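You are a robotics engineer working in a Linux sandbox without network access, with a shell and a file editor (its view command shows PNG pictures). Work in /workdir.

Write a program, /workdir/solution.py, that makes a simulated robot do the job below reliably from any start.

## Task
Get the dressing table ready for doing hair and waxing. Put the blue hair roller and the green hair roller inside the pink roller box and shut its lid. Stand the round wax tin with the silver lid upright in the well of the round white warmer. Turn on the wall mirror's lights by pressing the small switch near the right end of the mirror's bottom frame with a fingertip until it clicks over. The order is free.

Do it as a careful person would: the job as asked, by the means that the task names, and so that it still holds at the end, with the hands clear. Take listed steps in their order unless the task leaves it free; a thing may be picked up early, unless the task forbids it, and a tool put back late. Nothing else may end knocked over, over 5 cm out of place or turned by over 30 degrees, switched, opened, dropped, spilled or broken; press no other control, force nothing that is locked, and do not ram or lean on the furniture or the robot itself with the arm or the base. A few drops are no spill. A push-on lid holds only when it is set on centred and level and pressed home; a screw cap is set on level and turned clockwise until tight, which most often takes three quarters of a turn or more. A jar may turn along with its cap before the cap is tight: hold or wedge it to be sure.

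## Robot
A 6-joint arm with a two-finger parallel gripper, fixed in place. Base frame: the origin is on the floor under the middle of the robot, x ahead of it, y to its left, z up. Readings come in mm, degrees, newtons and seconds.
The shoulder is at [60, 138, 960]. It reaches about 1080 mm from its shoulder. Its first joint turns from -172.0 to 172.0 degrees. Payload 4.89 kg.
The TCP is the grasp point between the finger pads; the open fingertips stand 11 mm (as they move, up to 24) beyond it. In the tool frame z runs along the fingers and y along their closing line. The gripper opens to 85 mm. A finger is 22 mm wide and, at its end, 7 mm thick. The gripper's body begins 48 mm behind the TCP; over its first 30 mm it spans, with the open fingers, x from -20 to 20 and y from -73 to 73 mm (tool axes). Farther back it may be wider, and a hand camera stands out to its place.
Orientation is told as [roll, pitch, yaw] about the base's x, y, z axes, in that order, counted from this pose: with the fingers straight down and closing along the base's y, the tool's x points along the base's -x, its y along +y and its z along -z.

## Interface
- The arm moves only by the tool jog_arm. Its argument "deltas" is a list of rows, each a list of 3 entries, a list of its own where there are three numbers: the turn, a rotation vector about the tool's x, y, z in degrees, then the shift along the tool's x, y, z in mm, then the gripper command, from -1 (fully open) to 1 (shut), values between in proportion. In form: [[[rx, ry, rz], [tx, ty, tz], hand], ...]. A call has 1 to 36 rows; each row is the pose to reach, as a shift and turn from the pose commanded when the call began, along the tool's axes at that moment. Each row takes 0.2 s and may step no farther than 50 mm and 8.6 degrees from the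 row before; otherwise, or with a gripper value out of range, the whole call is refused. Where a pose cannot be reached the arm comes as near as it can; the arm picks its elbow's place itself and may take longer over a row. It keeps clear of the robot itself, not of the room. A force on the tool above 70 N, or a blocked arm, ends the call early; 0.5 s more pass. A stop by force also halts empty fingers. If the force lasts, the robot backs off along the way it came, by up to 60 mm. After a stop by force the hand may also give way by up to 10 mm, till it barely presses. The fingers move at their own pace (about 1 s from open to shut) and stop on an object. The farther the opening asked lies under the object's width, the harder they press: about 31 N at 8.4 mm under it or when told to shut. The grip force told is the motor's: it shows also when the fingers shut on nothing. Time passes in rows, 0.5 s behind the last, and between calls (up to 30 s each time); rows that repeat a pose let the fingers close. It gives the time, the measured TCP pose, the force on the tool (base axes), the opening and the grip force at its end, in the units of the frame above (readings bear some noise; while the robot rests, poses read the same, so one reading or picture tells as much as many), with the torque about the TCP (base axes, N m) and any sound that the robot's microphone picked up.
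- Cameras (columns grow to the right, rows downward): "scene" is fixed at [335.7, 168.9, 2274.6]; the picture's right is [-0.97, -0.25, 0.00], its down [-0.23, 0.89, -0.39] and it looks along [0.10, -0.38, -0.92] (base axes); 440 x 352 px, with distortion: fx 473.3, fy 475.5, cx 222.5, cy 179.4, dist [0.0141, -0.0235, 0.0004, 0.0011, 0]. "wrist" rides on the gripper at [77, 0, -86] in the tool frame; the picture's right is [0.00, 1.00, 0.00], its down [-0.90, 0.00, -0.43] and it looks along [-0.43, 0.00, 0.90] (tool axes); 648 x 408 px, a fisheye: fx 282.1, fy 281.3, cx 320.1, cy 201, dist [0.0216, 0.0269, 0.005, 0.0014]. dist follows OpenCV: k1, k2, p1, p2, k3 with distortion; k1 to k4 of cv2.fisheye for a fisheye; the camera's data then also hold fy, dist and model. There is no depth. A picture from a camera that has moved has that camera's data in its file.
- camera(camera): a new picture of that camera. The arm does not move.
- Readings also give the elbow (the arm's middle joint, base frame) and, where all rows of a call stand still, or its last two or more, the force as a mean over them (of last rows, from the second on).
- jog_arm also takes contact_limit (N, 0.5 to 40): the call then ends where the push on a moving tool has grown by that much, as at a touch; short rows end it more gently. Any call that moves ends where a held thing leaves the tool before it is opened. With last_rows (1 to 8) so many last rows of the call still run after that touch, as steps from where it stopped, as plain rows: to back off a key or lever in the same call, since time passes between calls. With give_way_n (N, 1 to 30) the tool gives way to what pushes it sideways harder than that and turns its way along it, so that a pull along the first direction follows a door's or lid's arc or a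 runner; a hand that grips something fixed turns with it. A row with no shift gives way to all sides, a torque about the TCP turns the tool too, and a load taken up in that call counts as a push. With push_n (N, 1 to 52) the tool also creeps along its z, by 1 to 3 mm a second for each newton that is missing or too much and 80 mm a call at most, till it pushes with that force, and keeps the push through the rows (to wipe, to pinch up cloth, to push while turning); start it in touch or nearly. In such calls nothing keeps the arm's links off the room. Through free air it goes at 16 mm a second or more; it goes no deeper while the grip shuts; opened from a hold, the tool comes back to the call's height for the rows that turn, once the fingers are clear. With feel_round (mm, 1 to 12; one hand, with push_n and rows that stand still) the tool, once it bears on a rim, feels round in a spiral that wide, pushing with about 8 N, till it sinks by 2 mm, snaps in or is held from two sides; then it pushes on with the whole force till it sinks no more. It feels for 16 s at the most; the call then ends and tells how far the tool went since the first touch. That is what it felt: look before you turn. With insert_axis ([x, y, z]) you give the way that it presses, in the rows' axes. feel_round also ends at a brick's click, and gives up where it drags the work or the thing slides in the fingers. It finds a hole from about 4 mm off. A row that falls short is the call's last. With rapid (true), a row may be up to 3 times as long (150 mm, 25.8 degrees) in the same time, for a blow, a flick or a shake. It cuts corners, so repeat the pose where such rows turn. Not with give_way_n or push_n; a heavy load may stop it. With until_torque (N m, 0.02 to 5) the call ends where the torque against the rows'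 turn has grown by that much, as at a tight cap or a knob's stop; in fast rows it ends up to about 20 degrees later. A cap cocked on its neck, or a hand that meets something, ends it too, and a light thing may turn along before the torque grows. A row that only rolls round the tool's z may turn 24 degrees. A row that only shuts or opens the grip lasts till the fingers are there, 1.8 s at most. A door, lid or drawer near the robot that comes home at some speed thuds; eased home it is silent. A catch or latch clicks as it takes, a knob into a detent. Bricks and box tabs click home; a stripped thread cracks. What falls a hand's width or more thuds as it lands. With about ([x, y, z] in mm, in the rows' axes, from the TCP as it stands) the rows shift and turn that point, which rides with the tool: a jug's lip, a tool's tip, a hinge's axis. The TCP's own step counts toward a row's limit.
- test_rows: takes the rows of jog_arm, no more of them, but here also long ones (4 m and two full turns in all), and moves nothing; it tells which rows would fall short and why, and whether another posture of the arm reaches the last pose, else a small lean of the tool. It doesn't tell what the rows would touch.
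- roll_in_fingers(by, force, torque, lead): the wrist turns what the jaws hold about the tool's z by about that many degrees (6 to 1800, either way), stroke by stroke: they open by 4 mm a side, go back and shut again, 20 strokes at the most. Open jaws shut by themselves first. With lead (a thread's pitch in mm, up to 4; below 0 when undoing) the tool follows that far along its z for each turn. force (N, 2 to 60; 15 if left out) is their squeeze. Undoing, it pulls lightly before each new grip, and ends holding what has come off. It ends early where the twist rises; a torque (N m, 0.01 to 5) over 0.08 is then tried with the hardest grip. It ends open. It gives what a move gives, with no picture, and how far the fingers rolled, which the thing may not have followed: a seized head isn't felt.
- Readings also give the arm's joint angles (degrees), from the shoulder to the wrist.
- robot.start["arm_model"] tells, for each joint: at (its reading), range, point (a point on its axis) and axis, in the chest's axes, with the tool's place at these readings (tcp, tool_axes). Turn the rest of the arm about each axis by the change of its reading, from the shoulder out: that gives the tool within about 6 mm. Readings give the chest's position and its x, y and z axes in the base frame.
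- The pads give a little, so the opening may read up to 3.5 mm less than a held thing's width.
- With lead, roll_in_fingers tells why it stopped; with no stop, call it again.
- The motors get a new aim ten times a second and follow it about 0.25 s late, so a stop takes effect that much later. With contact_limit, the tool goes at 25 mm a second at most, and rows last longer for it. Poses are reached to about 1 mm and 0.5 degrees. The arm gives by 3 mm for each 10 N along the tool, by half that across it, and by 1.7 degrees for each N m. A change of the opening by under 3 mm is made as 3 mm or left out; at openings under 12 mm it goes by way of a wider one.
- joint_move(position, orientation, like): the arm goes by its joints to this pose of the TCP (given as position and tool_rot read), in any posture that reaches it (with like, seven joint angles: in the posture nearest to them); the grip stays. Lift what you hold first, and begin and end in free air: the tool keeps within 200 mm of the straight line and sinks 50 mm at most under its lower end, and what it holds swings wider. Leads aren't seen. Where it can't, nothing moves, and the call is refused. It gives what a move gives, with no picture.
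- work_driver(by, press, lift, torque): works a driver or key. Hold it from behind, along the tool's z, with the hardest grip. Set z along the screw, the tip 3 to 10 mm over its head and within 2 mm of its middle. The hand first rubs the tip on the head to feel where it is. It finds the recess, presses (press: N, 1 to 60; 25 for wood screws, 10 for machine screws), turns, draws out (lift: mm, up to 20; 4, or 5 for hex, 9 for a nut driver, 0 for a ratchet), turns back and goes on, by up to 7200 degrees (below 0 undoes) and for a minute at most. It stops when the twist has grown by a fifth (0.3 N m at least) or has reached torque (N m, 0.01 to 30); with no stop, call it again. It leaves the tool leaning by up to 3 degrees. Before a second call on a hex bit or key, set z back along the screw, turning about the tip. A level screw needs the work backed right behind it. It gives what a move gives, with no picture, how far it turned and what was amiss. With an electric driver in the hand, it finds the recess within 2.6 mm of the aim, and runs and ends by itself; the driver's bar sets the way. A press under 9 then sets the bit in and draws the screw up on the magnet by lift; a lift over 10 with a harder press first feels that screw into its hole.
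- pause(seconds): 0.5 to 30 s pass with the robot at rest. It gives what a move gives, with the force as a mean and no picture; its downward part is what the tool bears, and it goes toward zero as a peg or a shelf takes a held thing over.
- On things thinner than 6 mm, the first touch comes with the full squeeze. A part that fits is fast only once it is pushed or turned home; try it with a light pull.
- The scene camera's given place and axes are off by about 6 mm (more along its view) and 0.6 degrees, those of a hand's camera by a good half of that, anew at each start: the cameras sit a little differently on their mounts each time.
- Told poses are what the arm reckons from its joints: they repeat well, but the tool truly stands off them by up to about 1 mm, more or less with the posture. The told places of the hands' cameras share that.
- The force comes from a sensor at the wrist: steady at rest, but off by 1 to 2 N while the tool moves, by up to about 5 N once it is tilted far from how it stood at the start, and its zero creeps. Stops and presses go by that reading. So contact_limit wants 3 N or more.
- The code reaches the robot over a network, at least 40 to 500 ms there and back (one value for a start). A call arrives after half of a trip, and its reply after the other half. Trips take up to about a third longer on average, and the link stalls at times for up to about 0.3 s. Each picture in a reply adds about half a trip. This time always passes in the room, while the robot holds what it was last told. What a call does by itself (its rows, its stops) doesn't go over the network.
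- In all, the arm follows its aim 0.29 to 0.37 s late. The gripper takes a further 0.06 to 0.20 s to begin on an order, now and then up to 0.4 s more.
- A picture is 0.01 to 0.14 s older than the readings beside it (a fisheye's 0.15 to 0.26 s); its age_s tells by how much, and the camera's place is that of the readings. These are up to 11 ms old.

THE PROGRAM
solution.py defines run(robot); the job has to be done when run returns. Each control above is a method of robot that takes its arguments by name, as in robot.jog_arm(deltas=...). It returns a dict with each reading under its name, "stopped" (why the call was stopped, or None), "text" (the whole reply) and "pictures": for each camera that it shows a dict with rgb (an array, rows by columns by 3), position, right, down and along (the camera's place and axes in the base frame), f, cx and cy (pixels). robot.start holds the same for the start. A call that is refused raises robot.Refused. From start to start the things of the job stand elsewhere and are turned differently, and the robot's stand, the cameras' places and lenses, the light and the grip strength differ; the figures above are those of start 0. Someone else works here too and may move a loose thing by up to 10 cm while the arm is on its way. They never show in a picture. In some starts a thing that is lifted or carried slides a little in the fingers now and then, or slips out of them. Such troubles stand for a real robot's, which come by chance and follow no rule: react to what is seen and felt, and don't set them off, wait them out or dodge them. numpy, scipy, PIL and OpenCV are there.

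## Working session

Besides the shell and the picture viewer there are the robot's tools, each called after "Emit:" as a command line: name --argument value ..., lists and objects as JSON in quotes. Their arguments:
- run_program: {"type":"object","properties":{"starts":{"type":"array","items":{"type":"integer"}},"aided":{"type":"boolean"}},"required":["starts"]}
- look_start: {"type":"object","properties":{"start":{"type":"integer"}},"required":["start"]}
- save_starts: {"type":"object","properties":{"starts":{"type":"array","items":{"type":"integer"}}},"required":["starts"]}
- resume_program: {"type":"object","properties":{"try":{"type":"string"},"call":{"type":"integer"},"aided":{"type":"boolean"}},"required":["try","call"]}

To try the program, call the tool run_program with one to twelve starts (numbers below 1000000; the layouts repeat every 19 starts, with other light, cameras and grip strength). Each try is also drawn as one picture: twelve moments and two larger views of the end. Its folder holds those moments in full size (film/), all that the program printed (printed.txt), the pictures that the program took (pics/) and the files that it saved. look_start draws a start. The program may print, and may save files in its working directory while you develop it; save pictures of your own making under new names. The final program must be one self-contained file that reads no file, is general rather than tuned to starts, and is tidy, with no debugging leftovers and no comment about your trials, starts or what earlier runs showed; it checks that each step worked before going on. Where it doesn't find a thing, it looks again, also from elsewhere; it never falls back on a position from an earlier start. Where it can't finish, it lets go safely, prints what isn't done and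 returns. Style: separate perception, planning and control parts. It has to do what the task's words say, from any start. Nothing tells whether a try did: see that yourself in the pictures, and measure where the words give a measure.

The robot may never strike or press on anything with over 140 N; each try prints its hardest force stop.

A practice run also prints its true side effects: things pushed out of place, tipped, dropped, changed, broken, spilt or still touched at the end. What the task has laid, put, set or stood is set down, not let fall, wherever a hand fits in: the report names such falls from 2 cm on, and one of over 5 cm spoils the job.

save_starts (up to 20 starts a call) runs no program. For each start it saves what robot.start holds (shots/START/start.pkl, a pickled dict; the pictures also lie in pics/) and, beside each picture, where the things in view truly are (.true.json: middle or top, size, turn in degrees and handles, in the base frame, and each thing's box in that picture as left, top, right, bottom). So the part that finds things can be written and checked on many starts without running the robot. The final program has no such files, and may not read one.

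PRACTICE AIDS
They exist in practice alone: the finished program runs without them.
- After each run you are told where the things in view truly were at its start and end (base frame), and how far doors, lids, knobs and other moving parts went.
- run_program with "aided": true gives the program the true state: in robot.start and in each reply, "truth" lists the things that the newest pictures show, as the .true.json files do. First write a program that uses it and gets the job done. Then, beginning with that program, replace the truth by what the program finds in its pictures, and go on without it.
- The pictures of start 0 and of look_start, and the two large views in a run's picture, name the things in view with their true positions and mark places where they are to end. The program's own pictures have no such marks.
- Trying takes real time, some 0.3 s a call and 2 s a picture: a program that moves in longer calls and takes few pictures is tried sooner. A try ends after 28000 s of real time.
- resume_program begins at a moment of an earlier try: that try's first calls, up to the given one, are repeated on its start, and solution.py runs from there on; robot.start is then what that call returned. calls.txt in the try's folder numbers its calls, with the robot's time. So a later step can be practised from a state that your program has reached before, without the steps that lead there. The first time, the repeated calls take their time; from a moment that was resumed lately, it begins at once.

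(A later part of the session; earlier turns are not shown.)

```bash
cd /workdir && cat src/00_head.py src/30_find.py
```

```text
"""Ready the dressing table: rollers into their box, lid shut, wax tin into the warmer, mirror lights on.

Parts: geometry, perception (pictures -> places), planning (places -> hand poses),
control (hand poses -> robot calls) and the job itself. Lengths are in mm and angles in degrees.
"""
from contextlib import suppress
from copy import copy
from dataclasses import dataclass, field, replace

import cv2
import numpy as np
from scipy import ndimage
from scipy.optimize import least_squares
from scipy.spatial.transform import Rotation

# ======================================================================================
# Perception: the things
# ======================================================================================

LEVEL_SLIDES = lattice(np.arange(-9, 9.1, 1.5), [0], np.arange(-9, 9.1, 1.5))  # see snapped


def spot_box(views):
    """The open box's frame, roughly, from its pink ledge with the mauve lid behind; None if unseen."""
    across = np.linspace(-85, 85, 7)
    around = np.vstack([lattice([-128], across, [TABLE_Z]), lattice([-95, -70], [-122, 122], [LEDGE_TOP - 15])])
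    marks = [("pink", 1.0, lattice([-89, -78, -68], across, [LEDGE_TOP])),
             ("pink", -0.5, lattice([-38, -15], across, [TRAY_FLOOR])),
             ("pink", -0.5, around),
             ("mauve", 0.6, lattice([105], across * 0.9, HINGE_Z + np.array([35, 85]))),
             ("mauve", -0.3, lattice([105], [-130, 130], HINGE_Z + np.array([35, 60, 85])))]
    maps = [{name: cv2.GaussianBlur(view.colour(name), (0, 0), 1.0) for name in ("pink", "mauve")} for view in views]

    def scores(poses):
        spin = np.exp(1j * np.radians(poses[:, 2:3]))
        total = np.zeros(len(poses))
        for name, weight, points in marks:
            flat = (points[:, 0] + 1j * points[:, 1]) * spin + poses[:, :1] + 1j * poses[:, 1:2]
            placed = np.stack([flat.real, flat.imag, np.broadcast_to(points[:, 2], flat.shape)], axis=-1)
            pixels = [view.project(placed) for view in views]
            found = sum(View.sample(colours[name], px).sum(axis=1) for colours, px in zip(maps, pixels))
            seen = sum(view.sees(px).sum(axis=1) for view, px in zip(views, pixels))
            total += weight * found / np.maximum(seen, 0.7 * len(points))
        return total

    ledge = np.vstack([view.on_level(np.argwhere(colours["pink"] > 0.6)[:, ::-1], LEDGE_TOP)
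                       for view, colours in zip(views, maps) if (colours["pink"] > 0.6).any()] or [np.zeros((0, 3))])
    ledge = np.unique(np.round(ledge[np.hypot(*ledge[:, :2].T) < 1250, :2] / 14) * 14, axis=0)
    if not len(ledge):
        return None
    poses = np.vstack([np.c_[ledge + 78 * turn("z", yaw)[:2, 0], np.full(len(ledge), yaw)]
                       for yaw in range(-180, 180, 8)])
    # The box opens towards the robot; its image in the mirror opens the other way.
    poses = poses[np.cos(np.radians(poses[:, 2]) - np.arctan2(poses[:, 1], poses[:, 0])) > 0.1]
    best = poses[scores(poses).argmax()]
    for step in (4.0, 2.0, 1.0):
        poses = best + lattice(*[np.arange(-3, 4)] * 3) * [step, step, step / 2]
        merit = scores(poses)
        best = poses[merit.argmax()]
    return level_frame(*best) if merit.max() > 0.8 else None


def fit_box(view, rough):
    """The box's frame, exactly, from the edges of its ledge and tray as seen from above the ledge."""
    rim_u, rim_v, ledge_z = TRAY_DEPTH + TRAY_WALL + 1, TRAY_WIDTH + TRAY_WALL, LEDGE_TOP - 3
    points, tangents = joined(
        segment([BOX_FRONT, -85, ledge_z], [BOX_FRONT, 85, ledge_z], 30),
        segment([-rim_u, -85, TRAY_RIM], [-rim_u, 85, TRAY_RIM], 20),
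        *[segment([BOX_FRONT + 8, side * BOX_SIDE, ledge_z], [-68, side * BOX_SIDE, ledge_z], 14) for side in (-1, 1)],
        *[segment([-50, side * rim_v, TRAY_RIM], [50, side * rim_v, TRAY_RIM], 8) for side in (-1, 1)])

    def model(numbers):
        box = level_frame(*numbers)
        return [(view, box.to_base(points), tangents @ box.axes.T)]

    numbers, support = fit_edges(model, [*rough.origin[:2], rough.yaw], [8, 8, 3], (10, 6, 3, 2.5))
    return level_frame(*numbers) if support[0] > 0.5 else None


def find_table(view, box):
    """The table, from the first long, plain borders in front of the box and to its left."""
    def first_border(image, seen, places):
        fall = (image[:-3] - image[3:]) / (image[:-3] + image[3:] + 0.05)
        both = seen[:-3] & seen[3:]
        strength = np.array([np.percentile(row[ok], 65) if ok.sum() > 25 else 0.0 for row, ok in zip(fall, both)])
        strong = np.flatnonzero(strength > max(0.08, 0.6 * strength.max()))
        if not len(strong):
            return None
        return places[strong[0] + strength[strong[0]:strong[0] + 5].argmax() + 1]

    u, v = np.arange(BOX_FRONT - 60, -600, -2.0), np.arange(-250, BOX_SIDE, 3.0)
    front = first_border(*view.rectified(view.grey, box, u, v, TABLE_Z), u)
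    if front is None:
        return None
    u, v = np.linspace(front + 10, BOX_FRONT - 30, 60), np.arange(BOX_SIDE - 10, 500, 2.0)
    left = first_border(*(part.T for part in view.rectified(view.grey, box, u, v, TABLE_Z)), v)
    return None if left is None else Table(box, front, left)


def ring_peaks(view, frame, height, radii, u_span, v_span, step=2.0):
    """Middles of level rings with these radii at this height, best first: (place, score up to 1)."""
    margin = int(max(radii) / step) + 2
    u, v = (np.arange(low - margin * step, high + margin * step, step) for low, high in (u_span, v_span))
    total, count = (np.zeros((len(u) - 2 * margin, len(v) - 2 * margin), np.float32) for _ in range(2))
    image, seen = view.rectified(view.rgb, frame, u, v, height)
    seen = cv2.erode(seen.astype(np.float32), np.ones((3, 3)))
    tones = image / (image.mean(axis=2, keepdims=True) + 0.3) * 2 + np.log(image + 0.3)
    along_u, along_v = np.gradient(tones, axis=(0, 1))
    angles = np.linspace(0, np.pi, 20, endpoint=False)
    for c, s in zip(np.cos(angles), np.sin(angles)):
        across = np.linalg.norm(c * along_u + s * along_v, axis=2)
        along = np.linalg.norm(c * along_v - s * along_u, axis=2)
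        edge = np.clip((across - 1.5 * along) / (0.025 * step), 0, 1) * seen
        for reach in np.r_[radii, np.negative(radii)] / step:
            i, j = margin + round(reach * c), margin + round(reach * s)
            window = np.s_[i:i + total.shape[0], j:j + total.shape[1]]
            total += edge[window]
            count += seen[window]
    score = cv2.GaussianBlur(total / np.maximum(count, 1.7 * len(angles) * len(radii)), (0, 0), 0.6)
    peaks = np.argwhere(score == ndimage.maximum_filter(score, int(30 / step)))
    peaks = peaks[np.argsort(-score[tuple(peaks.T)])[:12]]
    return [(frame.to_base([u[margin + i], v[margin + j], height]), score[i, j]) for i, j in peaks]


def warmer_rim(centre):
    return joined(circle(centre, WELL_RADIUS), circle(centre, WARMER_RADIUS))


def find_warmer(view, table):
    """The middle of the warmer's rim: a pale ring round a darker middle; None if unseen."""
    for centre, score in ring_peaks(view, table.frame, WARMER_TOP, (WELL_RADIUS, WARMER_RADIUS), *table.spans):
        ring, well = (np.median(view.sample(view.grey, view.project(circle(centre, radius)[0])))
                      for radius in ((WELL_RADIUS + WARMER_RADIUS) / 2, 15))
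        if score > 0.45 and ring > 0.7 and well < 0.9 * ring and np.linalg.norm(centre - view.camera.origin) < 520:
            return fit_warmer(view, centre)
    return None


def fit_warmer(view, rough, hidden=None):
    """The middle of the rim, exactly; None if it is not there. A cylinder in front of it may be given."""
    rim, tangents = warmer_rim(np.zeros(3))
    if hidden is not None:
        sight = np.linspace(view.camera.origin, rough + rim, 40)
        free = hidden.distance(sight).min(axis=0) > 3
        rim, tangents = rim[free], tangents[free]
    shifts = lattice(np.arange(-9, 9.1, 1.5), np.arange(-9, 9.1, 1.5), [0])
    start = rough + shifts[edge_contrast(view, rough + shifts[:, None] + rim, tangents).argmax()]
    place, support = fit_edges(lambda p: [(view, [*p, WARMER_TOP] + rim, tangents)], start[:2], [3, 3], (4, 2.5))
    return np.r_[place, WARMER_TOP] if support[0] > 0.5 else None


def is_plain_metal(view, top, axis=UP):
    """Whether the lid-sized disc at this place is smooth and nearly colourless."""
    grid = lattice(*[np.linspace(-1, 1, 15)] * 2)
    grid = grid[np.linalg.norm(grid, axis=1) <= 1]
    pixels = view.project(top + grid @ circle(np.zeros(3), 0.8 * TIN_RADIUS, axis, 4)[0][:2])
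    seen = view.sees(pixels)
    if seen.mean() < 0.6:
        return False
    face, (x, y) = view.sample(view.rgb, pixels)[seen], grid[seen].T
    grey, trend = face.mean(axis=1), np.c_[np.ones(len(x)), x, y, x * x, x * y, y * y]
    roughness = np.std(grey - trend @ np.linalg.lstsq(trend, grey, rcond=None)[0]) / (grey.mean() + 0.1)
    return roughness < 0.04 and np.percentile(np.ptp(face, axis=1) / (face.max(axis=1) + 0.1), 90) < 0.4


def find_tin(view, frame, floor, spans, allowed=lambda top: True, least=0.48):
    """The tin standing on a floor of about this height, told by its lid as seen from near above; None if unseen.

    The least evidence asked for is 1 for a lid whose whole outline shows.
    """
    for rough, score in ring_peaks(view, frame, floor + TIN_HEIGHT, (TIN_RADIUS,), *spans, 1.5):
        sight = view.camera.origin - rough
        if score < least or np.linalg.norm(sight) > 480 or unit(sight)[2] < 0.68 or not allowed(rough):
            continue
        top, support = fit_edges(lambda p: [(view, *circle(p, TIN_RADIUS, count=60))], rough, [3, 3, 3], (4, 3, 2))
        if score * support[0] > least and is_plain_metal(view, top):
            return standing(*top[:2], top[2] - TIN_HEIGHT, TIN_RADIUS, TIN_HEIGHT)
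    return None


def find_tin_near(view, place, floor, reach, **evidence):
    return find_tin(view, level_frame(*place[:2], 0.0), floor, [(-reach, reach)] * 2, **evidence)


def follow_standing_tin(view, expected):
    """A standing tin near where it was seen before, even if its lid blends in with the shadow round it."""
    return find_tin_near(view, expected.centre, expected.lid[2] - TIN_HEIGHT, 12, least=0.24)


def busy_spots(view, table):
    """Places on the table with a tin-sized patch of fine detail, busiest first."""
    u, v = (np.arange(*span, 2.0) for span in table.spans)
    image, seen = view.rectified(view.grey, table.frame, u, v, TABLE_Z + 1.6 * TIN_RADIUS)
    detail = np.minimum(np.hypot(*np.gradient(image)), 0.04) * ndimage.binary_erosion(seen)
    score = ndimage.gaussian_filter(detail, 11) - ndimage.gaussian_filter(detail, 30)
    peaks = np.argwhere((score == ndimage.maximum_filter(score, 21)) & (score > 0.002))
    peaks = peaks[np.argsort(-score[tuple(peaks.T)])]
    return [table.frame.to_base([u[i], v[j], TABLE_Z + TIN_RADIUS]) for i, j in peaks]


def shows_lid(view, tin):
    """Whether a tin's lid is at the end where it is supposed: plain on top, and from the side darker than the label."""
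    slant = unit(view.camera.origin - tin.lid) @ tin.axis
    band = tin.knurls(view.camera.origin)[0]
    lid, label = (np.median(view.sample(view.rgb, view.project(band - back * tin.axis)).max(axis=1))
                  for back in (0, TIN_HEIGHT - TIN_LID - 3))
    return (slant < 0.4 or is_plain_metal(view, tin.lid, tin.axis)) and (slant > 0.7 or lid < label)


def find_toppled_tin(view, guesses, reach):
    """The tin, lying or leaning, within a reach of one of these guesses (middle, tilt); None if unseen.

    Its axis points to the lid, which is told by its seam and its ribs.
    """
    bright, eye, starts = view.brightened(), view.camera.origin, []
    slides, in_place = lattice(*[np.arange(-reach, reach + 1, 3.0)] * 2, [0]), np.zeros((1, 3))

    def likeness(tin, shifts):
        outline, ribs = (clean_contrast(bright, points + shifts[:, None], tangents)
                         for points, tangents in (tin.edges(eye, *TIN_LOOKS), tin.knurls(eye)))
        return outline * np.sqrt(ribs)

    for middle, tilt in guesses:
        for heading in range(0, 360, 10):
            tin = Cylinder(middle, direction(heading, tilt), TIN_RADIUS, TIN_HEIGHT)
            merit = likeness(tin, slides)
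            tin = tin.nudged(slides[merit.argmax()])
            if shows_lid(view, tin):
                starts.append((merit.max(), tin, [2, 3.5, 2, 6, 3, 6] if tilt < 90 else [2, 0.5, 2, 0, 3, 0]))
    fits = [snapped(bright, rough, TIN_LOOKS, turn("x", 90), in_place, (-3, 3), play)
            for _, rough, play in sorted(starts, key=lambda start: -start[0])[:10]]
    merits = [likeness(tin, in_place)[0] * support for tin, support in fits]
    return fits[np.argmax(merits)][0] if max(merits, default=0) > 0.006 else None


def follow_toppled_tin(view, expected):
    """A toppled tin from close up, near where it was seen from farther off; None if it is not there."""
    tin, support = snapped(view.brightened(), expected, TIN_LOOKS, turn("x", 90), LEVEL_SLIDES, (-6, -3, 0, 3, 6),
                           [2, 1, 2, 2, 3, 2])
    return tin if support > 0.62 and shows_lid(view, tin) else None


def find_held_tin(view, expected):
    """The tin between the pads, where it can only have slid or swung; None if it is not seen there."""
    tin, support = snapped_in_hand(view, expected, TIN_LOOKS, 15, 15)
    return tin if support > 0.4 else None
```

```bash
cd /workdir && cat src/60_job.py
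```

```text
# ======================================================================================
# The job
# ======================================================================================

class Job:
    """The steps of the job. Each looks first, acts, checks its result and raises Setback if that is wanting."""

    def __init__(self, robot):
        self.arm, self.start = Arm(robot), robot.start
        self.scene, self.tray_known = None, False
        self.held, self.fallen = None, set()  # the name and the grasp of the thing in the fingers; things that slipped
        self.unlit_glare, self.switch_clicked = None, False

    # ---- getting about and looking ----

    def travel(self, goal, opening=FULL_OPENING):
        self.arm.move(*plan_route(self.scene, self.arm.hand, goal, FULL_OPENING), opening=opening)

    def look_from(self, pose):
        self.travel(pose)
        return self.arm.look()

    def sight_box(self):
        """The box's rough frame, from the first pictures or from more with the hand turned about."""
        pictures, first = self.start["pictures"], self.arm.hand
        box = spot_box([View(pictures["scene"]), self.arm.view_of(pictures["wrist"])])
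        for yaw, pitch in ((0, -20), (45, -20), (-45, -20), (90, -15), (-90, -15)):
            if box is not None:
                break
            self.arm.move(Hand(first.position, yaw, pitch))
            box = spot_box([self.arm.look_from_above(), self.arm.look()])
        if box is None:
            raise Setback("the roller box is not to be seen")
        return box

    def survey(self):
        """Find the box, the table, the warmer and the loose things."""
        scene = Scene(None, self.sight_box())
        for pose in lookouts(scene):
            self.arm.move(pose)
            view = self.arm.look()
            if scene.refit_box(view) is not None and scene.table is None:
                scene.table = find_table(view, scene.box)
            if scene.table is not None:
                self.scene = scene
                scene.warmer = find_warmer(view, scene.table)
                scene.refresh(view)
                if scene.warmer is not None:
                    return
        if self.scene is None:
            raise Setback("the table is not to be made out")

    def search(self, name):
        """Find a loose thing afresh, from one lookout after another."""
        self.scene.things.pop(name, None)
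        for pose in lookouts(self.scene) + tray_lookouts(self.scene):
            view = self.look_from(pose)
            self.scene.refresh(view, but=name)
            if self.scene.find(view, name) is not None:
                return
        raise Setback("it is not to be seen")

    # ---- handling loose things ----

    def hover_over(self, name):
        """Come to rest over a thing and give its grasp. Follows it if it has moved, and goes higher if it is missed."""
        yaw, rise = self.scene.table.frame.yaw, 0.0
        for _ in range(5):
            expected = self.scene.things[name]
            over = plan_hover(self.scene, name, plan_grasp(self.scene, name, yaw))
            view = self.look_from(over.moved(rise * UP))
            self.scene.refresh(view, but=name)
            thing, yaw = self.scene.find(view, name), over.yaw
            if thing is None:
                rise += 35
                self.search(name)
            elif (np.linalg.norm(thing.centre - expected.centre) < 12
                  and (name != "tin" or thing.axis @ expected.axis > 0.9)):
                return plan_grasp(self.scene, name, yaw)
        raise Setback("it was not where it had been seen")

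    def take(self, name, grasp):
        """Come down on a thing from above, grip it, and feel its weight just off the ground."""
        arm = self.arm
        clear = grasp.hand.at_height(self.scene.things[name].rims()[:, 2].max() + tip_reach(grasp.opening) + 10)
        arm.move(*plan_route(self.scene, arm.hand, clear, grasp.opening), speed=CARRYING, opening=grasp.opening)
        unloaded = arm.force
        if arm.feel(grasp.hand):
            raise Setback("the fingers met something on the way down")
        arm.set_opening(grasp.width - 10)
        if not arm.holds(grasp.width):
            raise Setback("the fingers did not close on it")
        self.held = name, grasp
        self.move_held(arm.hand.moved(6 * UP), speed=SLOW)
        load = arm.force - unloaded + (TIN_WEIGHT if name == "tin" else 0) * UP
        if abs(load[2]) > 2 or np.linalg.norm(load) > 4:
            raise Setback("it does not hang freely and whole in the fingers")

    def move_held(self, *goals, speed):
        name, before = self.held[0], self.arm.tool
        try:
            self.arm.move(*goals, speed=speed)
        finally:
            self.scene.things[name] = self.scene.things[name].carried(before, self.arm.tool)
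        if not self.arm.holds(self.held[1].width):
            raise Setback("it slipped out of the fingers")

    def carry(self, goal):
        """Take the held thing to a pose and look at it. Gives the view and how far it has shifted in the fingers."""
        arm, name = self.arm, self.held[0]
        self.move_held(*plan_route(self.scene, arm.hand, goal, arm.width, load=name), speed=CARRYING)
        view, expected = arm.look(), self.scene.things[name]
        seen = find_held_tin(view, expected) if name == "tin" else find_held_roller(view, name, expected)
        self.scene.things[name] = seen = seen or expected
        swing = np.linalg.norm(seen.axis - expected.axis) * seen.length / 2
        return view, np.linalg.norm(seen.centre - expected.centre) + swing

    def set_down(self, goal, slack):
        """Lower the held thing until it rests and let go. False, and lifted again, if it stops too high."""
        arm, (name, grasp) = self.arm, self.held
        above = goal.at_height(arm.hand.position[2])
        self.move_held(above, speed=CARRYING)
        short = arm.land(goal, beyond=8)
        self.scene.things[name] = self.scene.things[name].carried(above.tool, arm.tool)
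        if short is None or short > slack or not arm.holds(grasp.width):
            self.move_held(above, speed=2 * SLOW)
            return False
        self.release(7 if name == "tin" else RELEASE_PLAY)
        return True

    def release(self, play):
        """Open the fingers by this much and draw them up off the thing."""
        arm = self.arm
        arm.set_opening(min(arm.width + play, FULL_OPENING))
        self.held = None
        arm.move(arm.hand.moved(45 * UP), speed=3 * SLOW)

    def put_back(self):
        """Lower the held thing to where it came from or, failing that, straight down."""
        arm, (name, grasp) = self.arm, self.held
        if arm.holds(grasp.width) and np.linalg.norm(arm.hand.position - grasp.hand.position) > 15:
            with suppress(Setback):
                self.carry(grasp.hand.moved(30 * UP))
        if arm.holds(grasp.width):
            with suppress(Setback):
                arm.land(arm.hand.at_height(min(grasp.hand.position[2], arm.hand.position[2] - 2)), beyond=60)
        if not arm.holds(grasp.width):
            self.fallen.add(name)
        del self.scene.things[name]
        self.held = None

    def let_go(self):
        """After a setback: put down what is held and draw the hand clear."""
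        arm = self.arm
        if self.held is not None:
            self.put_back()
        if arm.hand.pitch < -45:
            arm.move(arm.hand.moved(-50 * arm.tool.axes[:, 2]), speed=3 * SLOW)
        elif arm.hand.position[2] < HOVER_Z + 80:
            self.release(RELEASE_PLAY)

    def has_fallen(self, name):
        """Tells, once, that a thing slipped: even if it fell into its place, it is then set down there properly."""
        fell = name in self.fallen
        self.fallen.discard(name)
        return fell

    # ---- the steps ----

    def inspect_tray(self, expecting=None):
        """See exactly where the box stands and what is in it, from more sides if an expected roller is not made out."""
        scene = self.scene
        for pose in tray_lookouts(scene):
            view = self.look_from(pose)
            box = scene.refit_box(view)
            scene.refresh(view, but=expecting)
            roller = expecting and scene.find(view, expecting)
            if box is not None and (expecting is None or roller is not None and scene.is_stowed(roller)):
                return
        raise Setback("the box is not to be made out" if expecting is None else "it is not seen inside the box")

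    def lower_into_tray(self, colour):
        scene, arm = self.scene, self.arm
        place = plan_stowing(scene, colour, arm.hand, arm.width + RELEASE_PLAY)
        for _ in range(5):
            view, shift = self.carry(place.moved((TRAY_RIM - TRAY_FLOOR + AMPLE) * UP))
            if scene.box_has_moved(view):
                raise Setback("the box has been moved")
            if shift > 6:
                place = plan_stowing(scene, colour, arm.hand, arm.width + RELEASE_PLAY)
            elif self.set_down(place, slack=12):
                return
        raise Setback("it did not come to rest in the box")

    def stow_roller(self, colour):
        scene, fell = self.scene, self.has_fallen(colour)
        if colour not in scene.things:
            self.search(colour)
        if fell or not scene.is_stowed(scene.things[colour]):
            if not self.tray_known:
                self.inspect_tray()
            self.tray_known = False
            grasp = self.hover_over(colour)
            if fell or not scene.is_stowed(scene.things[colour]):
                self.take(colour, grasp)
                self.lower_into_tray(colour)
        del scene.things[colour]
        self.inspect_tray(expecting=colour)
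        self.tray_known = True

    def shut_lid(self):
        scene, arm = self.scene, self.arm
        stroke, press = plan_lid_stroke(scene.box), plan_lid_press(scene.box)
        over_tab = stroke[0].moved(-55 * stroke[0].tool.axes[:, 2])
        self.travel(over_tab, opening=0.0)
        if arm.feel(stroke[0]):
            raise Setback("the fingers met something behind the lid")
        arm.move(*stroke[1:-3], speed=3 * SLOW)
        arm.feel(*stroke[-3:], touch=8.0)
        arm.move(arm.hand.moved(25 * UP), press.at_height(arm.hand.position[2] + 25), speed=CARRYING)
        short = arm.land(press, beyond=12, touch=8.0)
        arm.move(press.moved(50 * UP), speed=CARRYING)
        view = self.look_from(tray_lookouts(scene)[0].moved(40 * UP))
        if short is None or short > 4 or lid_cover(view, scene.box, 0) <= lid_cover(view, scene.box, LID_OPEN):
            raise Setback("the lid did not come down all the way")
        scene.lid_angle = 0.0

    def lower_into_well(self):
        scene, arm = self.scene, self.arm
        for _ in range(3):
            view, _ = self.carry(plan_seating(scene, arm.hand).moved((WARMER_TOP - WELL_FLOOR + AMPLE) * UP))
            if abs(arm.hand.pitch) < 20:  # from a hand that leans more, the tin hides the rim
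                rim = fit_warmer(view, scene.warmer, hidden=scene.things["tin"])
                if rim is None:
                    raise Setback("the warmer is not where it was seen")
                scene.warmer = rim
            if self.set_down(plan_seating(scene, arm.hand), slack=22):
                return
        raise Setback("it did not go down into the well")

    def seat_tin(self):
        scene = self.scene
        self.locate_warmer()
        self.search("tin")
        if self.has_fallen("tin") or not scene.is_seated(scene.things["tin"]):
            self.take("tin", self.hover_over("tin"))
            self.lower_into_well()
        for pose in well_lookouts(scene):
            tin = scene.find(self.look_from(pose), "tin")
            if tin is not None and scene.is_seated(tin):
                return
        raise Setback("it is not seen standing in the well")

    def locate_warmer(self):
        """See where the warmer stands now. If a fallen tin covers its rim, it is taken to be where it was."""
        for pose in lookouts(self.scene):
            rim = find_warmer(self.look_from(pose), self.scene.table)
            if rim is not None:
                self.scene.warmer = rim
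                return
        if self.scene.warmer is None:
            raise Setback("the warmer is not to be seen")

    def find_switch(self):
        """The mirror's frame, the switch's foot, and the pose and view from which that was seen close up."""
        for poses in mirror_lookouts(self.scene.table):
            views = [self.look_from(pose) for pose in poses]
            mirror = find_mirror(views, self.scene.table)
            rough = None if mirror is None else find_switch(views[0], mirror)
            for pose in [] if rough is None else switch_lookouts(mirror, rough):
                view = self.look_from(pose)
                switch = find_switch(view, mirror)
                if switch is not None:
                    return mirror, switch, pose, view
        raise Setback("the mirror's switch is not to be seen")

    def flip_switch(self, mirror, switch, side):
        """Push the switch's lever over from one side (1: the left) with a fingertip; tells whether it clicked."""
        arm, ahead, aside = self.arm, mirror.axes[:, 0], side * mirror.axes[:, 1]
        beside = fingertip_pose(mirror, switch + 32 * aside)
        arm.move(beside.moved(-40 * ahead), beside.moved(-22 * ahead), opening=0.0)
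        short = arm.land(beside, beyond=15)
        if short is None:
            raise Setback("the fingertip did not find the mirror's frame")
        beside = beside.moved(-(short + 5) * ahead)
        arm.move(beside, speed=SLOW)
        for gap in np.arange(14, -3, -2.0):
            blocked = arm.feel(beside.moved((gap - 32) * aside), speed=2 * CREEPING, touch=7.0)
            clicked = arm.clicked
            if clicked or blocked or arm.force @ aside > 8:
                break
        arm.move(beside, beside.moved(-50 * ahead), speed=3 * SLOW)
        return clicked

    def light_mirror(self):
        mirror, switch, pose, view = self.find_switch()
        self.unlit_glare = self.unlit_glare or glare(view, mirror)
        for side in (1, -1):
            self.switch_clicked = self.switch_clicked or self.flip_switch(mirror, switch, side)
            if glare(self.look_from(pose), mirror) > 1.12 * self.unlit_glare:
                return
        raise Setback("the bulbs are not seen to be lit")

    def attempt(self, what, step, *details, tries=3):
        """Try a step a few times, letting go safely after each setback; tells whether it worked."""
        for _ in range(tries):
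            try:
                step(*details)
                return True
            except (Setback, ValueError) as setback:  # a fit to a useless picture ends in a ValueError
                print(f"{what}: {setback}")
            try:
                self.let_go()
            except Setback as setback:
                print(f"letting go: {setback}")
        return False


def run(robot):
    job = Job(robot)
    if not job.attempt("survey", job.survey, tries=2):
        print("Not done: rollers, lid, wax tin and mirror lights.")
        return
    rollers = {f"{colour} roller": (job.stow_roller, colour) for colour in ROLLERS_TO_STOW}
    left = {**rollers, "lid": (job.shut_lid,), "wax tin": (job.seat_tin,), "mirror lights": (job.light_mirror,)}
    # A step that fails comes up again after the others, which may have made room for it.
    for _ in range(4):
        for what, step in list(left.items()):
            if not (what == "lid" and rollers.keys() & left.keys()) and job.attempt(what, *step):
                del left[what]
    job.attempt("withdrawing", job.travel, lookouts(job.scene)[0])
    print("Not done: " + ", ".join(left) + "." if left else "All done.")
```

```bash
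cd /workdir && cat src/20_view.py && cat data.py
```

```text
# ======================================================================================
# Perception: pictures
# ======================================================================================

# Balanced colours: hue, hue half width, range of saturation, range of value.
COLOURS = {"pink": (342, 14, (0.38, 0.74), (0.38, 3.0)),
           "rose": (332, 26, (0.27, 0.80), (0.45, 3.0)),
           "mauve": (312, 32, (0.13, 0.40), (0.30, 1.2)),
           "blue": (220, 20, (0.50, 2.0), (0.07, 3.0)),
           "green": (125, 32, (0.42, 2.0), (0.05, 3.0)),
           "purple": (264, 18, (0.45, 2.0), (0.07, 3.0))}
COLOUR_FRINGE = 1.1  # pixels by which blur shrinks a patch of colour


def within(value, low, high):
    """1 inside a range and 0 outside, with soft ends."""
    return np.clip((value / low - 1) * 4 + 0.5, 0, 1) * np.clip((1 - value / high) * 6 + 0.5, 0, 1)


class View:
    """One picture with its camera model. Hand pictures come with the opening and know what the gripper hides."""

    def __init__(self, picture, opening=None, mount=(0, 0, 0, 0, 0, 0)):
        self.focal = np.array([picture["f"], picture["fy"]], float)
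        self.centre = np.array([picture["cx"], picture["cy"]], float)
        self.dist = np.array(picture["dist"], float)
        self.fisheye = picture["model"] == "fisheye"
        axes = np.array([picture["right"], picture["down"], picture["along"]], float).T
        self.told = Pose(np.array(picture["position"], float), Rotation.from_matrix(axes).as_matrix())
        self.tool, self.opening = None, opening
        self.mounted(np.array(mount, float))
        if opening is not None:
            tool_axes = self.told.axes @ turn("z", -90) @ turn("y", CAMERA_TILT)
            self.tool = Pose(self.told.origin - tool_axes @ CAMERA_PLACE, tool_axes)
        raw = np.asarray(picture["rgb"], np.float32)[..., :3]
        self.size = np.array(raw.shape[1::-1])
        self.in_frame = self._frame_mask()
        self.clear = self.in_frame & ~self._hand_mask(raw)
        self.rgb = self._balanced(cv2.GaussianBlur(raw, (0, 0), 0.7))
        self.grey = self.rgb.mean(axis=2)

    def mounted(self, mount):
        """Correct the told camera pose by a shift and a rotation vector in the camera's own axes."""
        self.camera = Pose(self.told.to_base(mount[:3]),
                           self.told.axes @ Rotation.from_rotvec(mount[3:], degrees=True).as_matrix())
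        return self

    def brightened(self, with_hand=False):
        """The same view with the dark tones spread out, and with nothing masked if the hand is to be seen."""
        view = copy(self)
        view.clear, view.rgb = self.in_frame if with_hand else self.clear, np.sqrt(self.rgb)
        return view

    def project(self, points):
        q = self.camera.to_local(points)
        k = self.dist
        if self.fisheye:
            across = np.hypot(q[..., 0], q[..., 1]) + 1e-9
            angle = np.minimum(np.arctan2(across, q[..., 2]), 1.6)
            a2 = angle ** 2
            bent = angle * (1 + a2 * (k[0] + a2 * (k[1] + a2 * (k[2] + a2 * k[3]))))
            flat = q[..., :2] * (bent / across)[..., None]
        else:
            depth = np.maximum(q[..., 2], 1.0)
            x, y = np.clip(q[..., 0] / depth, -1.5, 1.5), np.clip(q[..., 1] / depth, -1.5, 1.5)
            r2 = x * x + y * y
            gain = 1 + r2 * (k[0] + r2 * (k[1] + r2 * k[4]))
            flat = np.stack([x * gain + 2 * k[2] * x * y + k[3] * (r2 + 2 * x * x),
                             y * gain + 2 * k[3] * x * y + k[2] * (r2 + 2 * y * y)], axis=-1)
        return flat * self.focal + self.centre

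    def rays(self, pixels):
        flat = ((np.asarray(pixels, float) - self.centre) / self.focal).reshape(-1, 1, 2)
        undistort = cv2.fisheye.undistortPoints if self.fisheye else cv2.undistortPoints
        flat = undistort(flat, np.eye(3), self.dist).reshape(-1, 2)
        return unit(np.c_[flat, np.ones(len(flat))] @ self.camera.axes.T)

    def on_level(self, pixels, height):
        """Where the rays through these pixels meet a level plane."""
        rays, eye = self.rays(pixels), self.camera.origin
        return eye + rays * ((height - eye[2]) / np.minimum(rays[:, 2], -1e-3))[:, None]

    def normals(self, points, tangents):
        """Picture directions across a curve, to the right of its run as the camera sees it."""
        run = unit(self.project(points + 0.1 * tangents) - self.project(points - 0.1 * tangents))
        return np.stack([-run[..., 1], run[..., 0]], axis=-1)

    @staticmethod
    def sample(image, pixels):
        """Bilinear values of an image at any array of pixels; zero outside."""
        flat = np.asarray(pixels, np.float32).reshape(-1, 2)
        padded = np.pad(flat, ((0, 512 - len(flat) % 512), (0, 0))).reshape(-1, 512, 2)
        values = cv2.remap(image.astype(np.float32, copy=False), padded, None, cv2.INTER_LINEAR)
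        return values.reshape(-1, *image.shape[2:])[:len(flat)].reshape(pixels.shape[:-1] + image.shape[2:])

    def sees(self, pixels):
        return self.sample(self.clear, pixels) > 0.99

    def colour(self, name):
        """How well each pixel matches a named colour, from 0 to 1."""
        hue, hue_width, saturation, value = COLOURS[name]
        h, s, v = np.moveaxis(cv2.cvtColor(self.rgb, cv2.COLOR_RGB2HSV), 2, 0)
        hue_off = np.abs((h - hue + 180) % 360 - 180)
        return (np.clip((hue_width - hue_off) / 6 + 0.5, 0, 1) * within(s, *saturation) * within(v, *value)
                * self.clear).astype(np.float32)

    def rectified(self, image, frame, first, second, third):
        """An image resampled on a plane of a frame (one coordinate a number, two arrays), and what is seen of it."""
        axes = [np.atleast_1d(axis) for axis in (first, second, third)]
        shape = [len(axis) for axis in axes if len(axis) > 1]
        pixels = self.project(frame.to_base(lattice(*axes))).reshape(*shape, 2)
        return self.sample(image, pixels), self.sees(pixels)

    def _frame_mask(self):
        x, y = np.meshgrid(np.arange(self.size[0]), np.arange(self.size[1]))
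        spread = np.hypot((x - self.centre[0]) / self.focal[0], (y - self.centre[1]) / self.focal[1])
        return spread < 1.15 if self.fisheye else np.ones(x.shape, bool)

    def _hand_mask(self, raw):
        """Pixels of the gripper: its fingers' ends, and what is dark near the rest of its modelled outline."""
        near, ends = (np.zeros(raw.shape[:2], np.uint8) for _ in range(2))
        if self.tool is None:
            return near > 0
        for low, high in hand_blocks(self.opening):
            grid = lattice(*np.linspace(low, high, 4).T)
            hull = cv2.convexHull(self.project(self.tool.to_base(grid)).astype(np.int32))
            for image in (near, ends) if low[2] > -35 else (near,):
                cv2.fillConvexPoly(image, hull, 1)
        smooth = cv2.GaussianBlur(raw, (0, 0), 1.0)
        black = (smooth.max(axis=2) < 45) & (np.ptp(smooth, axis=2) < 12)
        dark = black.astype(np.uint8) & cv2.dilate(near, np.ones((17, 17), np.uint8))
        dark = cv2.morphologyEx(dark, cv2.MORPH_OPEN, np.ones((3, 3), np.uint8)) | ends
        labels = cv2.connectedComponents(dark)[1]
        body = np.isin(labels, np.setdiff1d(labels[-3], [0])).astype(np.uint8) | ends
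        body = cv2.morphologyEx(body, cv2.MORPH_CLOSE, np.ones((11, 11), np.uint8))
        return cv2.dilate(body, np.ones((7, 7), np.uint8)) > 0

    def _balanced(self, raw):
        """Colours relative to the pale surfaces that fill most of every picture."""
        pixels = raw[self.clear][::7]
        bright = pixels[pixels.sum(axis=1) > np.percentile(pixels.sum(axis=1), 50)]
        return raw / np.median(bright, axis=0).astype(np.float32)


def contrast(view, pixels, way):
    return np.linalg.norm(view.sample(view.rgb, pixels + way) - view.sample(view.rgb, pixels - way), axis=-1)


def edge_contrast(view, points, tangents):
    """The mean contrast across a projected outline; the leading axes of the points may hold many outlines."""
    pixels = view.project(points)
    across = 1.5 * view.normals(points, tangents)
    return (np.minimum(contrast(view, pixels, across), 0.26) * view.sees(pixels)).mean(axis=-1)


def clean_contrast(view, points, tangents):
    """The same over about 2 mm to each side, counting only edges that run with the outline, not print or clutter."""
    pixels, distance = view.project(points), np.linalg.norm(points - view.camera.origin, axis=-1, keepdims=True)
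    across = np.maximum(1.8 * view.focal / distance, 1.5) * view.normals(points, tangents)
    excess = contrast(view, pixels, across) - 2 * contrast(view, pixels, across[..., ::-1] * [-1, 1])
    return (np.clip(excess, 0, 0.1) * view.sees(pixels)).mean(axis=-1)


def edge_targets(view, points, tangents, reach):
    """Search across a projected curve for its edge: pixels, normals and weights (0 where none is seen)."""
    pixels, normals = view.project(points), view.normals(points, tangents)
    steps = np.arange(-reach - 1, reach + 1.01, 0.5)
    across = pixels[:, None] + steps[:, None] * normals[:, None]
    profile = view.sample(view.rgb, across)
    slope = np.linalg.norm(profile[:, 2:] - profile[:, :-2], axis=2) / np.sqrt(3)
    steps = steps[1:-1]
    peak = (slope[:, 1:-1] >= slope[:, :-2]) & (slope[:, 1:-1] >= slope[:, 2:])
    merit = peak * np.sqrt(slope[:, 1:-1]) * np.exp(-0.5 * (steps[1:-1] / (0.7 * reach)) ** 2)
    best, row = merit.argmax(axis=1) + 1, np.arange(len(points))
    before, top, after = (slope[row, best + i] for i in (-1, 0, 1))
    offset = steps[best] + 0.25 * (after - before) / np.maximum(2 * top - before - after, 1e-6)
    weight = np.clip((top - 0.008) / 0.04, 0, 1) * (merit.max(axis=1) > 0) * view.sees(across).all(axis=1)
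    return pixels + np.clip(offset, -reach, reach)[:, None] * normals, normals, weight


def fit_edges(model, guess, spread, reaches=(6, 4, 2.5, 2.5)):
    """Fit a model's outline to edges. model(numbers) gives (view, points, tangents) for each view.

    Gives the numbers and, for each view, the share of the outline in sight that lies on an edge.
    """
    guess, spread = np.array(guess, float), np.array(spread, float)
    numbers = guess

    def misses(trial):
        return [((view.project(points) - pixels) * normals).sum(axis=1)
                for (view, points, _), (pixels, normals, _) in zip(model(trial), targets)]

    def residuals(trial):
        edge = np.concatenate([miss * weight for miss, (_, _, weight) in zip(misses(trial), targets)])
        return np.r_[np.sign(edge) * np.sqrt(np.log1p((edge / scale) ** 2)), (trial - guess) / spread]

    for reach in reaches:
        scale = 0.25 * reach
        targets = [edge_targets(*part, reach) for part in model(numbers)]
        numbers = least_squares(residuals, numbers, x_scale=spread, max_nfev=12).x
    support = [((np.abs(miss) < 1.2) & (weight > 0.15)).sum() / max(view.sees(pixels).sum(), 0.3 * len(miss))
               for miss, (pixels, _, weight), (view, _, _) in zip(misses(numbers), targets, model(numbers))]
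    return numbers, np.array(support)


def snapped(view, thing, looks, axes, slides, swings, play):
    """Move a cylinder onto its edges in a picture; looks is its bevel, mouth and lid (see Cylinder.edges).

    Slides along three axes and swings about the second are tried. The best are polished, with the given play
    along and about the three axes. Gives the cylinder and the share of its edges that were found.
    """
    eye = view.camera.origin

    def spin(angles):
        return Rotation.from_rotvec(axes @ angles, degrees=True).as_matrix()

    def polished(slide, swing):
        rough = thing.nudged(axes @ slide, spin([0, swing, 0]))
        points, tangents = rough.edges(eye, *looks)

        def model(numbers):
            turned = spin(numbers[3:])
            return [(view, rough.centre + axes @ numbers[:3] + (points - rough.centre) @ turned.T, tangents @ turned.T)]

        numbers, support = fit_edges(model, np.zeros(6), np.maximum(play, 0.01), (3, 2))
        merit = edge_contrast(*model(numbers)[0]) * support[0] * nearness(slide + numbers[:3], swing)
        return merit, rough.nudged(axes @ numbers[:3], spin(numbers[3:])), support[0]

    def nearness(slide, swing):
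        return 1 - 0.008 * np.hypot(np.linalg.norm(slide, axis=-1), swing / 2)

    starts = []
    for swing in swings:
        points, tangents = thing.nudged(0, spin([0, swing, 0])).edges(eye, *looks)
        merit = edge_contrast(view, points + (slides @ axes.T)[:, None], tangents) * nearness(slides, swing)
        starts.append((merit.max(), slides[merit.argmax()], swing))
    starts.sort(key=lambda start: -start[0])
    return max((polished(*start[1:]) for start in starts[:4]), key=lambda fit: fit[0])[1:]


def snapped_in_hand(view, expected, looks, reach, swing):
    """A cylinder between the pads, where it can only have slid or swung, and the share of its edges found.

    It is taken to be about where it is expected unless another pose fits clearly better.
    """
    view, axes, play = view.brightened(with_hand=True), view.tool.axes, [1.5, 1.0, 1.5, 0, 2.0, 0]
    steps = np.arange(-reach, reach + 0.1, 1.5)
    near, support = snapped(view, expected, looks, axes, lattice(*[np.arange(-3, 3.1, 0.75)] * 3), (-3, 0, 3), play)
    if support > 0.8:
        return near, support
    aside = (near.centre - expected.centre) @ axes[:, 1]
    far, far_support = snapped(view, expected, looks, axes, lattice(steps, aside + np.array([-0.8, 0, 0.8]), steps + 9),
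                               np.arange(-swing, swing + 1, 3), play)
    return (far, far_support) if far_support > support + 0.06 else (near, support)


def pad_outline():
    """The edges of the fully open finger pads that the hand camera sees, in the tool frame."""
    half, tip, near, far = 42.9, 10.8, 10.95, -10.7
    curves = []
    for side in (-1, 1):
        curves += [segment([near, side * (half + 2.5), tip], [near, side * (half + 6), tip], 4),
                   segment([near, side * (half + 3), tip - 37.1], [near, side * (half + 6), tip - 37.1], 4),
                   segment([-6, side * half, tip], [7, side * half, tip], 6),
                   segment([far, side * (half + 0.25), tip - 33], [far, side * (half + 0.25), tip - 5], 10)]
        curves += [segment([near, side * (half + out), tip - 34], [near, side * (half + out), tip - 2], 10)
                   for out in (1.5, 7.1)]
    return joined(*curves)


def find_mount(view):
    """How the hand camera really sits (see View.mounted), from where it sees the open fingers; None if unsure."""
    view = view.brightened(with_hand=True).mounted(np.zeros(6))
    points, tangents = pad_outline()
    points, tangents = view.tool.to_base(points), tangents @ view.tool.axes.T
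    shifts = lattice(np.arange(-9, 9.1, 0.75), np.arange(-9, 9.1, 0.75), np.arange(-10.5, 10.6, 1.5))
    merit = edge_contrast(view, points - (shifts @ view.told.axes.T)[:, None], tangents)
    mount, support = fit_edges(lambda trial: [(view.mounted(trial), points, tangents)],
                               [*shifts[merit.argmax()], 0, 0, 0], [3, 3, 3, 0.3, 0.3, 0.3], (3, 2.5, 2))
    return mount if support[0] > 0.7 else None


import pickle,glob,numpy as np,cv2,json,importlib
import sol_dev as S
from scipy.spatial.transform import Rotation as Rot
def tool(x): return S.Pose(np.array(x['position'],float),Rot.from_euler('xyz',x['tool_rot'],degrees=True).as_matrix()@S.FINGERS_DOWN)
def sets():
    for f in sorted(glob.glob('/workdir/runs/006_*/log.pkl')):
        d=pickle.load(open(f,'rb')); F=S.level_frame(d['o'][0],d['o'][1],d['a'])
        V={n:S.View(p,l['grip_width']) for n,l,p,t in d['log']}
        yield f.split('/')[-2],F,V,d
def starts(ids=None):
    ids=ids or sorted(int(x.split('/')[-1]) for x in glob.glob('/workdir/shots/*'))
    for s in ids:
        d=pickle.load(open(f'/workdir/shots/{s}/start.pkl','rb'))
        th=json.load(open(f'/workdir/shots/{s}/pics/000_scene.true.json'))['things']
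        b=[t for t in th if t['name']=='roller box'][0]
        yield s,S.level_frame(b['top'][0],b['top'][1],b['yaw']+90),S.View(d['pictures']['scene']),S.View(d['pictures']['wrist'],d['grip_width']),th
def show(v,g=150): return np.ascontiguousarray(np.clip(v.rgb[:,:,::-1]*g,0,255).astype(np.uint8))
def grid(ims,cols,name='a',sc=1):
    ims=list(ims)
    while len(ims)%cols: ims.append(np.zeros_like(ims[0]))
    im=np.vstack([np.hstack(ims[i:i+cols]) for i in range(0,len(ims),cols)])
    if sc!=1: im=cv2.resize(im,None,fx=sc,fy=sc,interpolation=cv2.INTER_AREA if sc<1 else cv2.INTER_CUBIC)
    cv2.imwrite(f'/workdir/v/{name}.png',im)
def ortho(v,F,z,ur,vr,res=1.,img=None):
    u,w=np.meshgrid(np.arange(ur[1],ur[0],-res),np.arange(vr[1],vr[0],-res),indexing='ij')
    px=v.project(F.to_base(np.stack([u,w,np.full(u.shape,z)],-1)))
    return v.sample(show(v) if img is None else img,px).astype(np.uint8)
def load(path,opening=None,mount=None):
    p=json.load(open(path[:-4]+'.json')); p['rgb']=cv2.imread(path)[:,:,::-1]; v=S.View(p,opening,np.zeros(6) if mount is None else mount)
    return v if mount is None else v.mounted(mount)
def frame_of(s):
    th=json.load(open(f'/workdir/shots/{s%19}/pics/000_scene.true.json'))['things']
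    b=[t for t in th if t['name']=='roller box'][0]
    return S.level_frame(b['top'][0],b['top'][1],b['yaw']+90)
def runpics(run):
    """(call number -> path) for the wrist pictures of a run, the frame, and the mount."""
    import re
    ps=sorted(glob.glob(f'/workdir/runs/{run}/pics/*_wrist.png')); s=int(run.split('start')[1])
    calls=[int(l.split()[0]) for l in open(f'/workdir/runs/{run}/calls.txt') if 'camera' in l]
    m=S.find_mount(load(ps[0],85))
    return dict(zip([0]+calls,ps)),frame_of(s),m
def crop(v,centre,col=None,shapes=(),sc=3,size=300):
    p=v.project(centre); h=size/2; A=np.float32([[sc,0,h-sc*p[0]],[0,sc,h-sc*p[1]]])
    im=cv2.warpAffine(np.clip(np.sqrt(v.rgb[:,:,::-1])*200,0,255).astype(np.uint8),A,(size,size),flags=cv2.INTER_CUBIC)
    for m,c in ((~v.clear,(255,128,0)),)+(((v.colour(col)>0.5,(0,255,255)),) if col else ()):
        cs,_=cv2.findContours(cv2.warpAffine(m.astype(np.uint8),A,(size,size),flags=cv2.INTER_NEAREST),cv2.RETR_LIST,cv2.CHAIN_APPROX_NONE); cv2.drawContours(im,cs,-1,c,1)
    for r in shapes:
        for q in v.project(r.rims()): cv2.circle(im,tuple(int(x) for x in (A@[*q,1]).round()),1,(0,0,255),-1)
    return im
```

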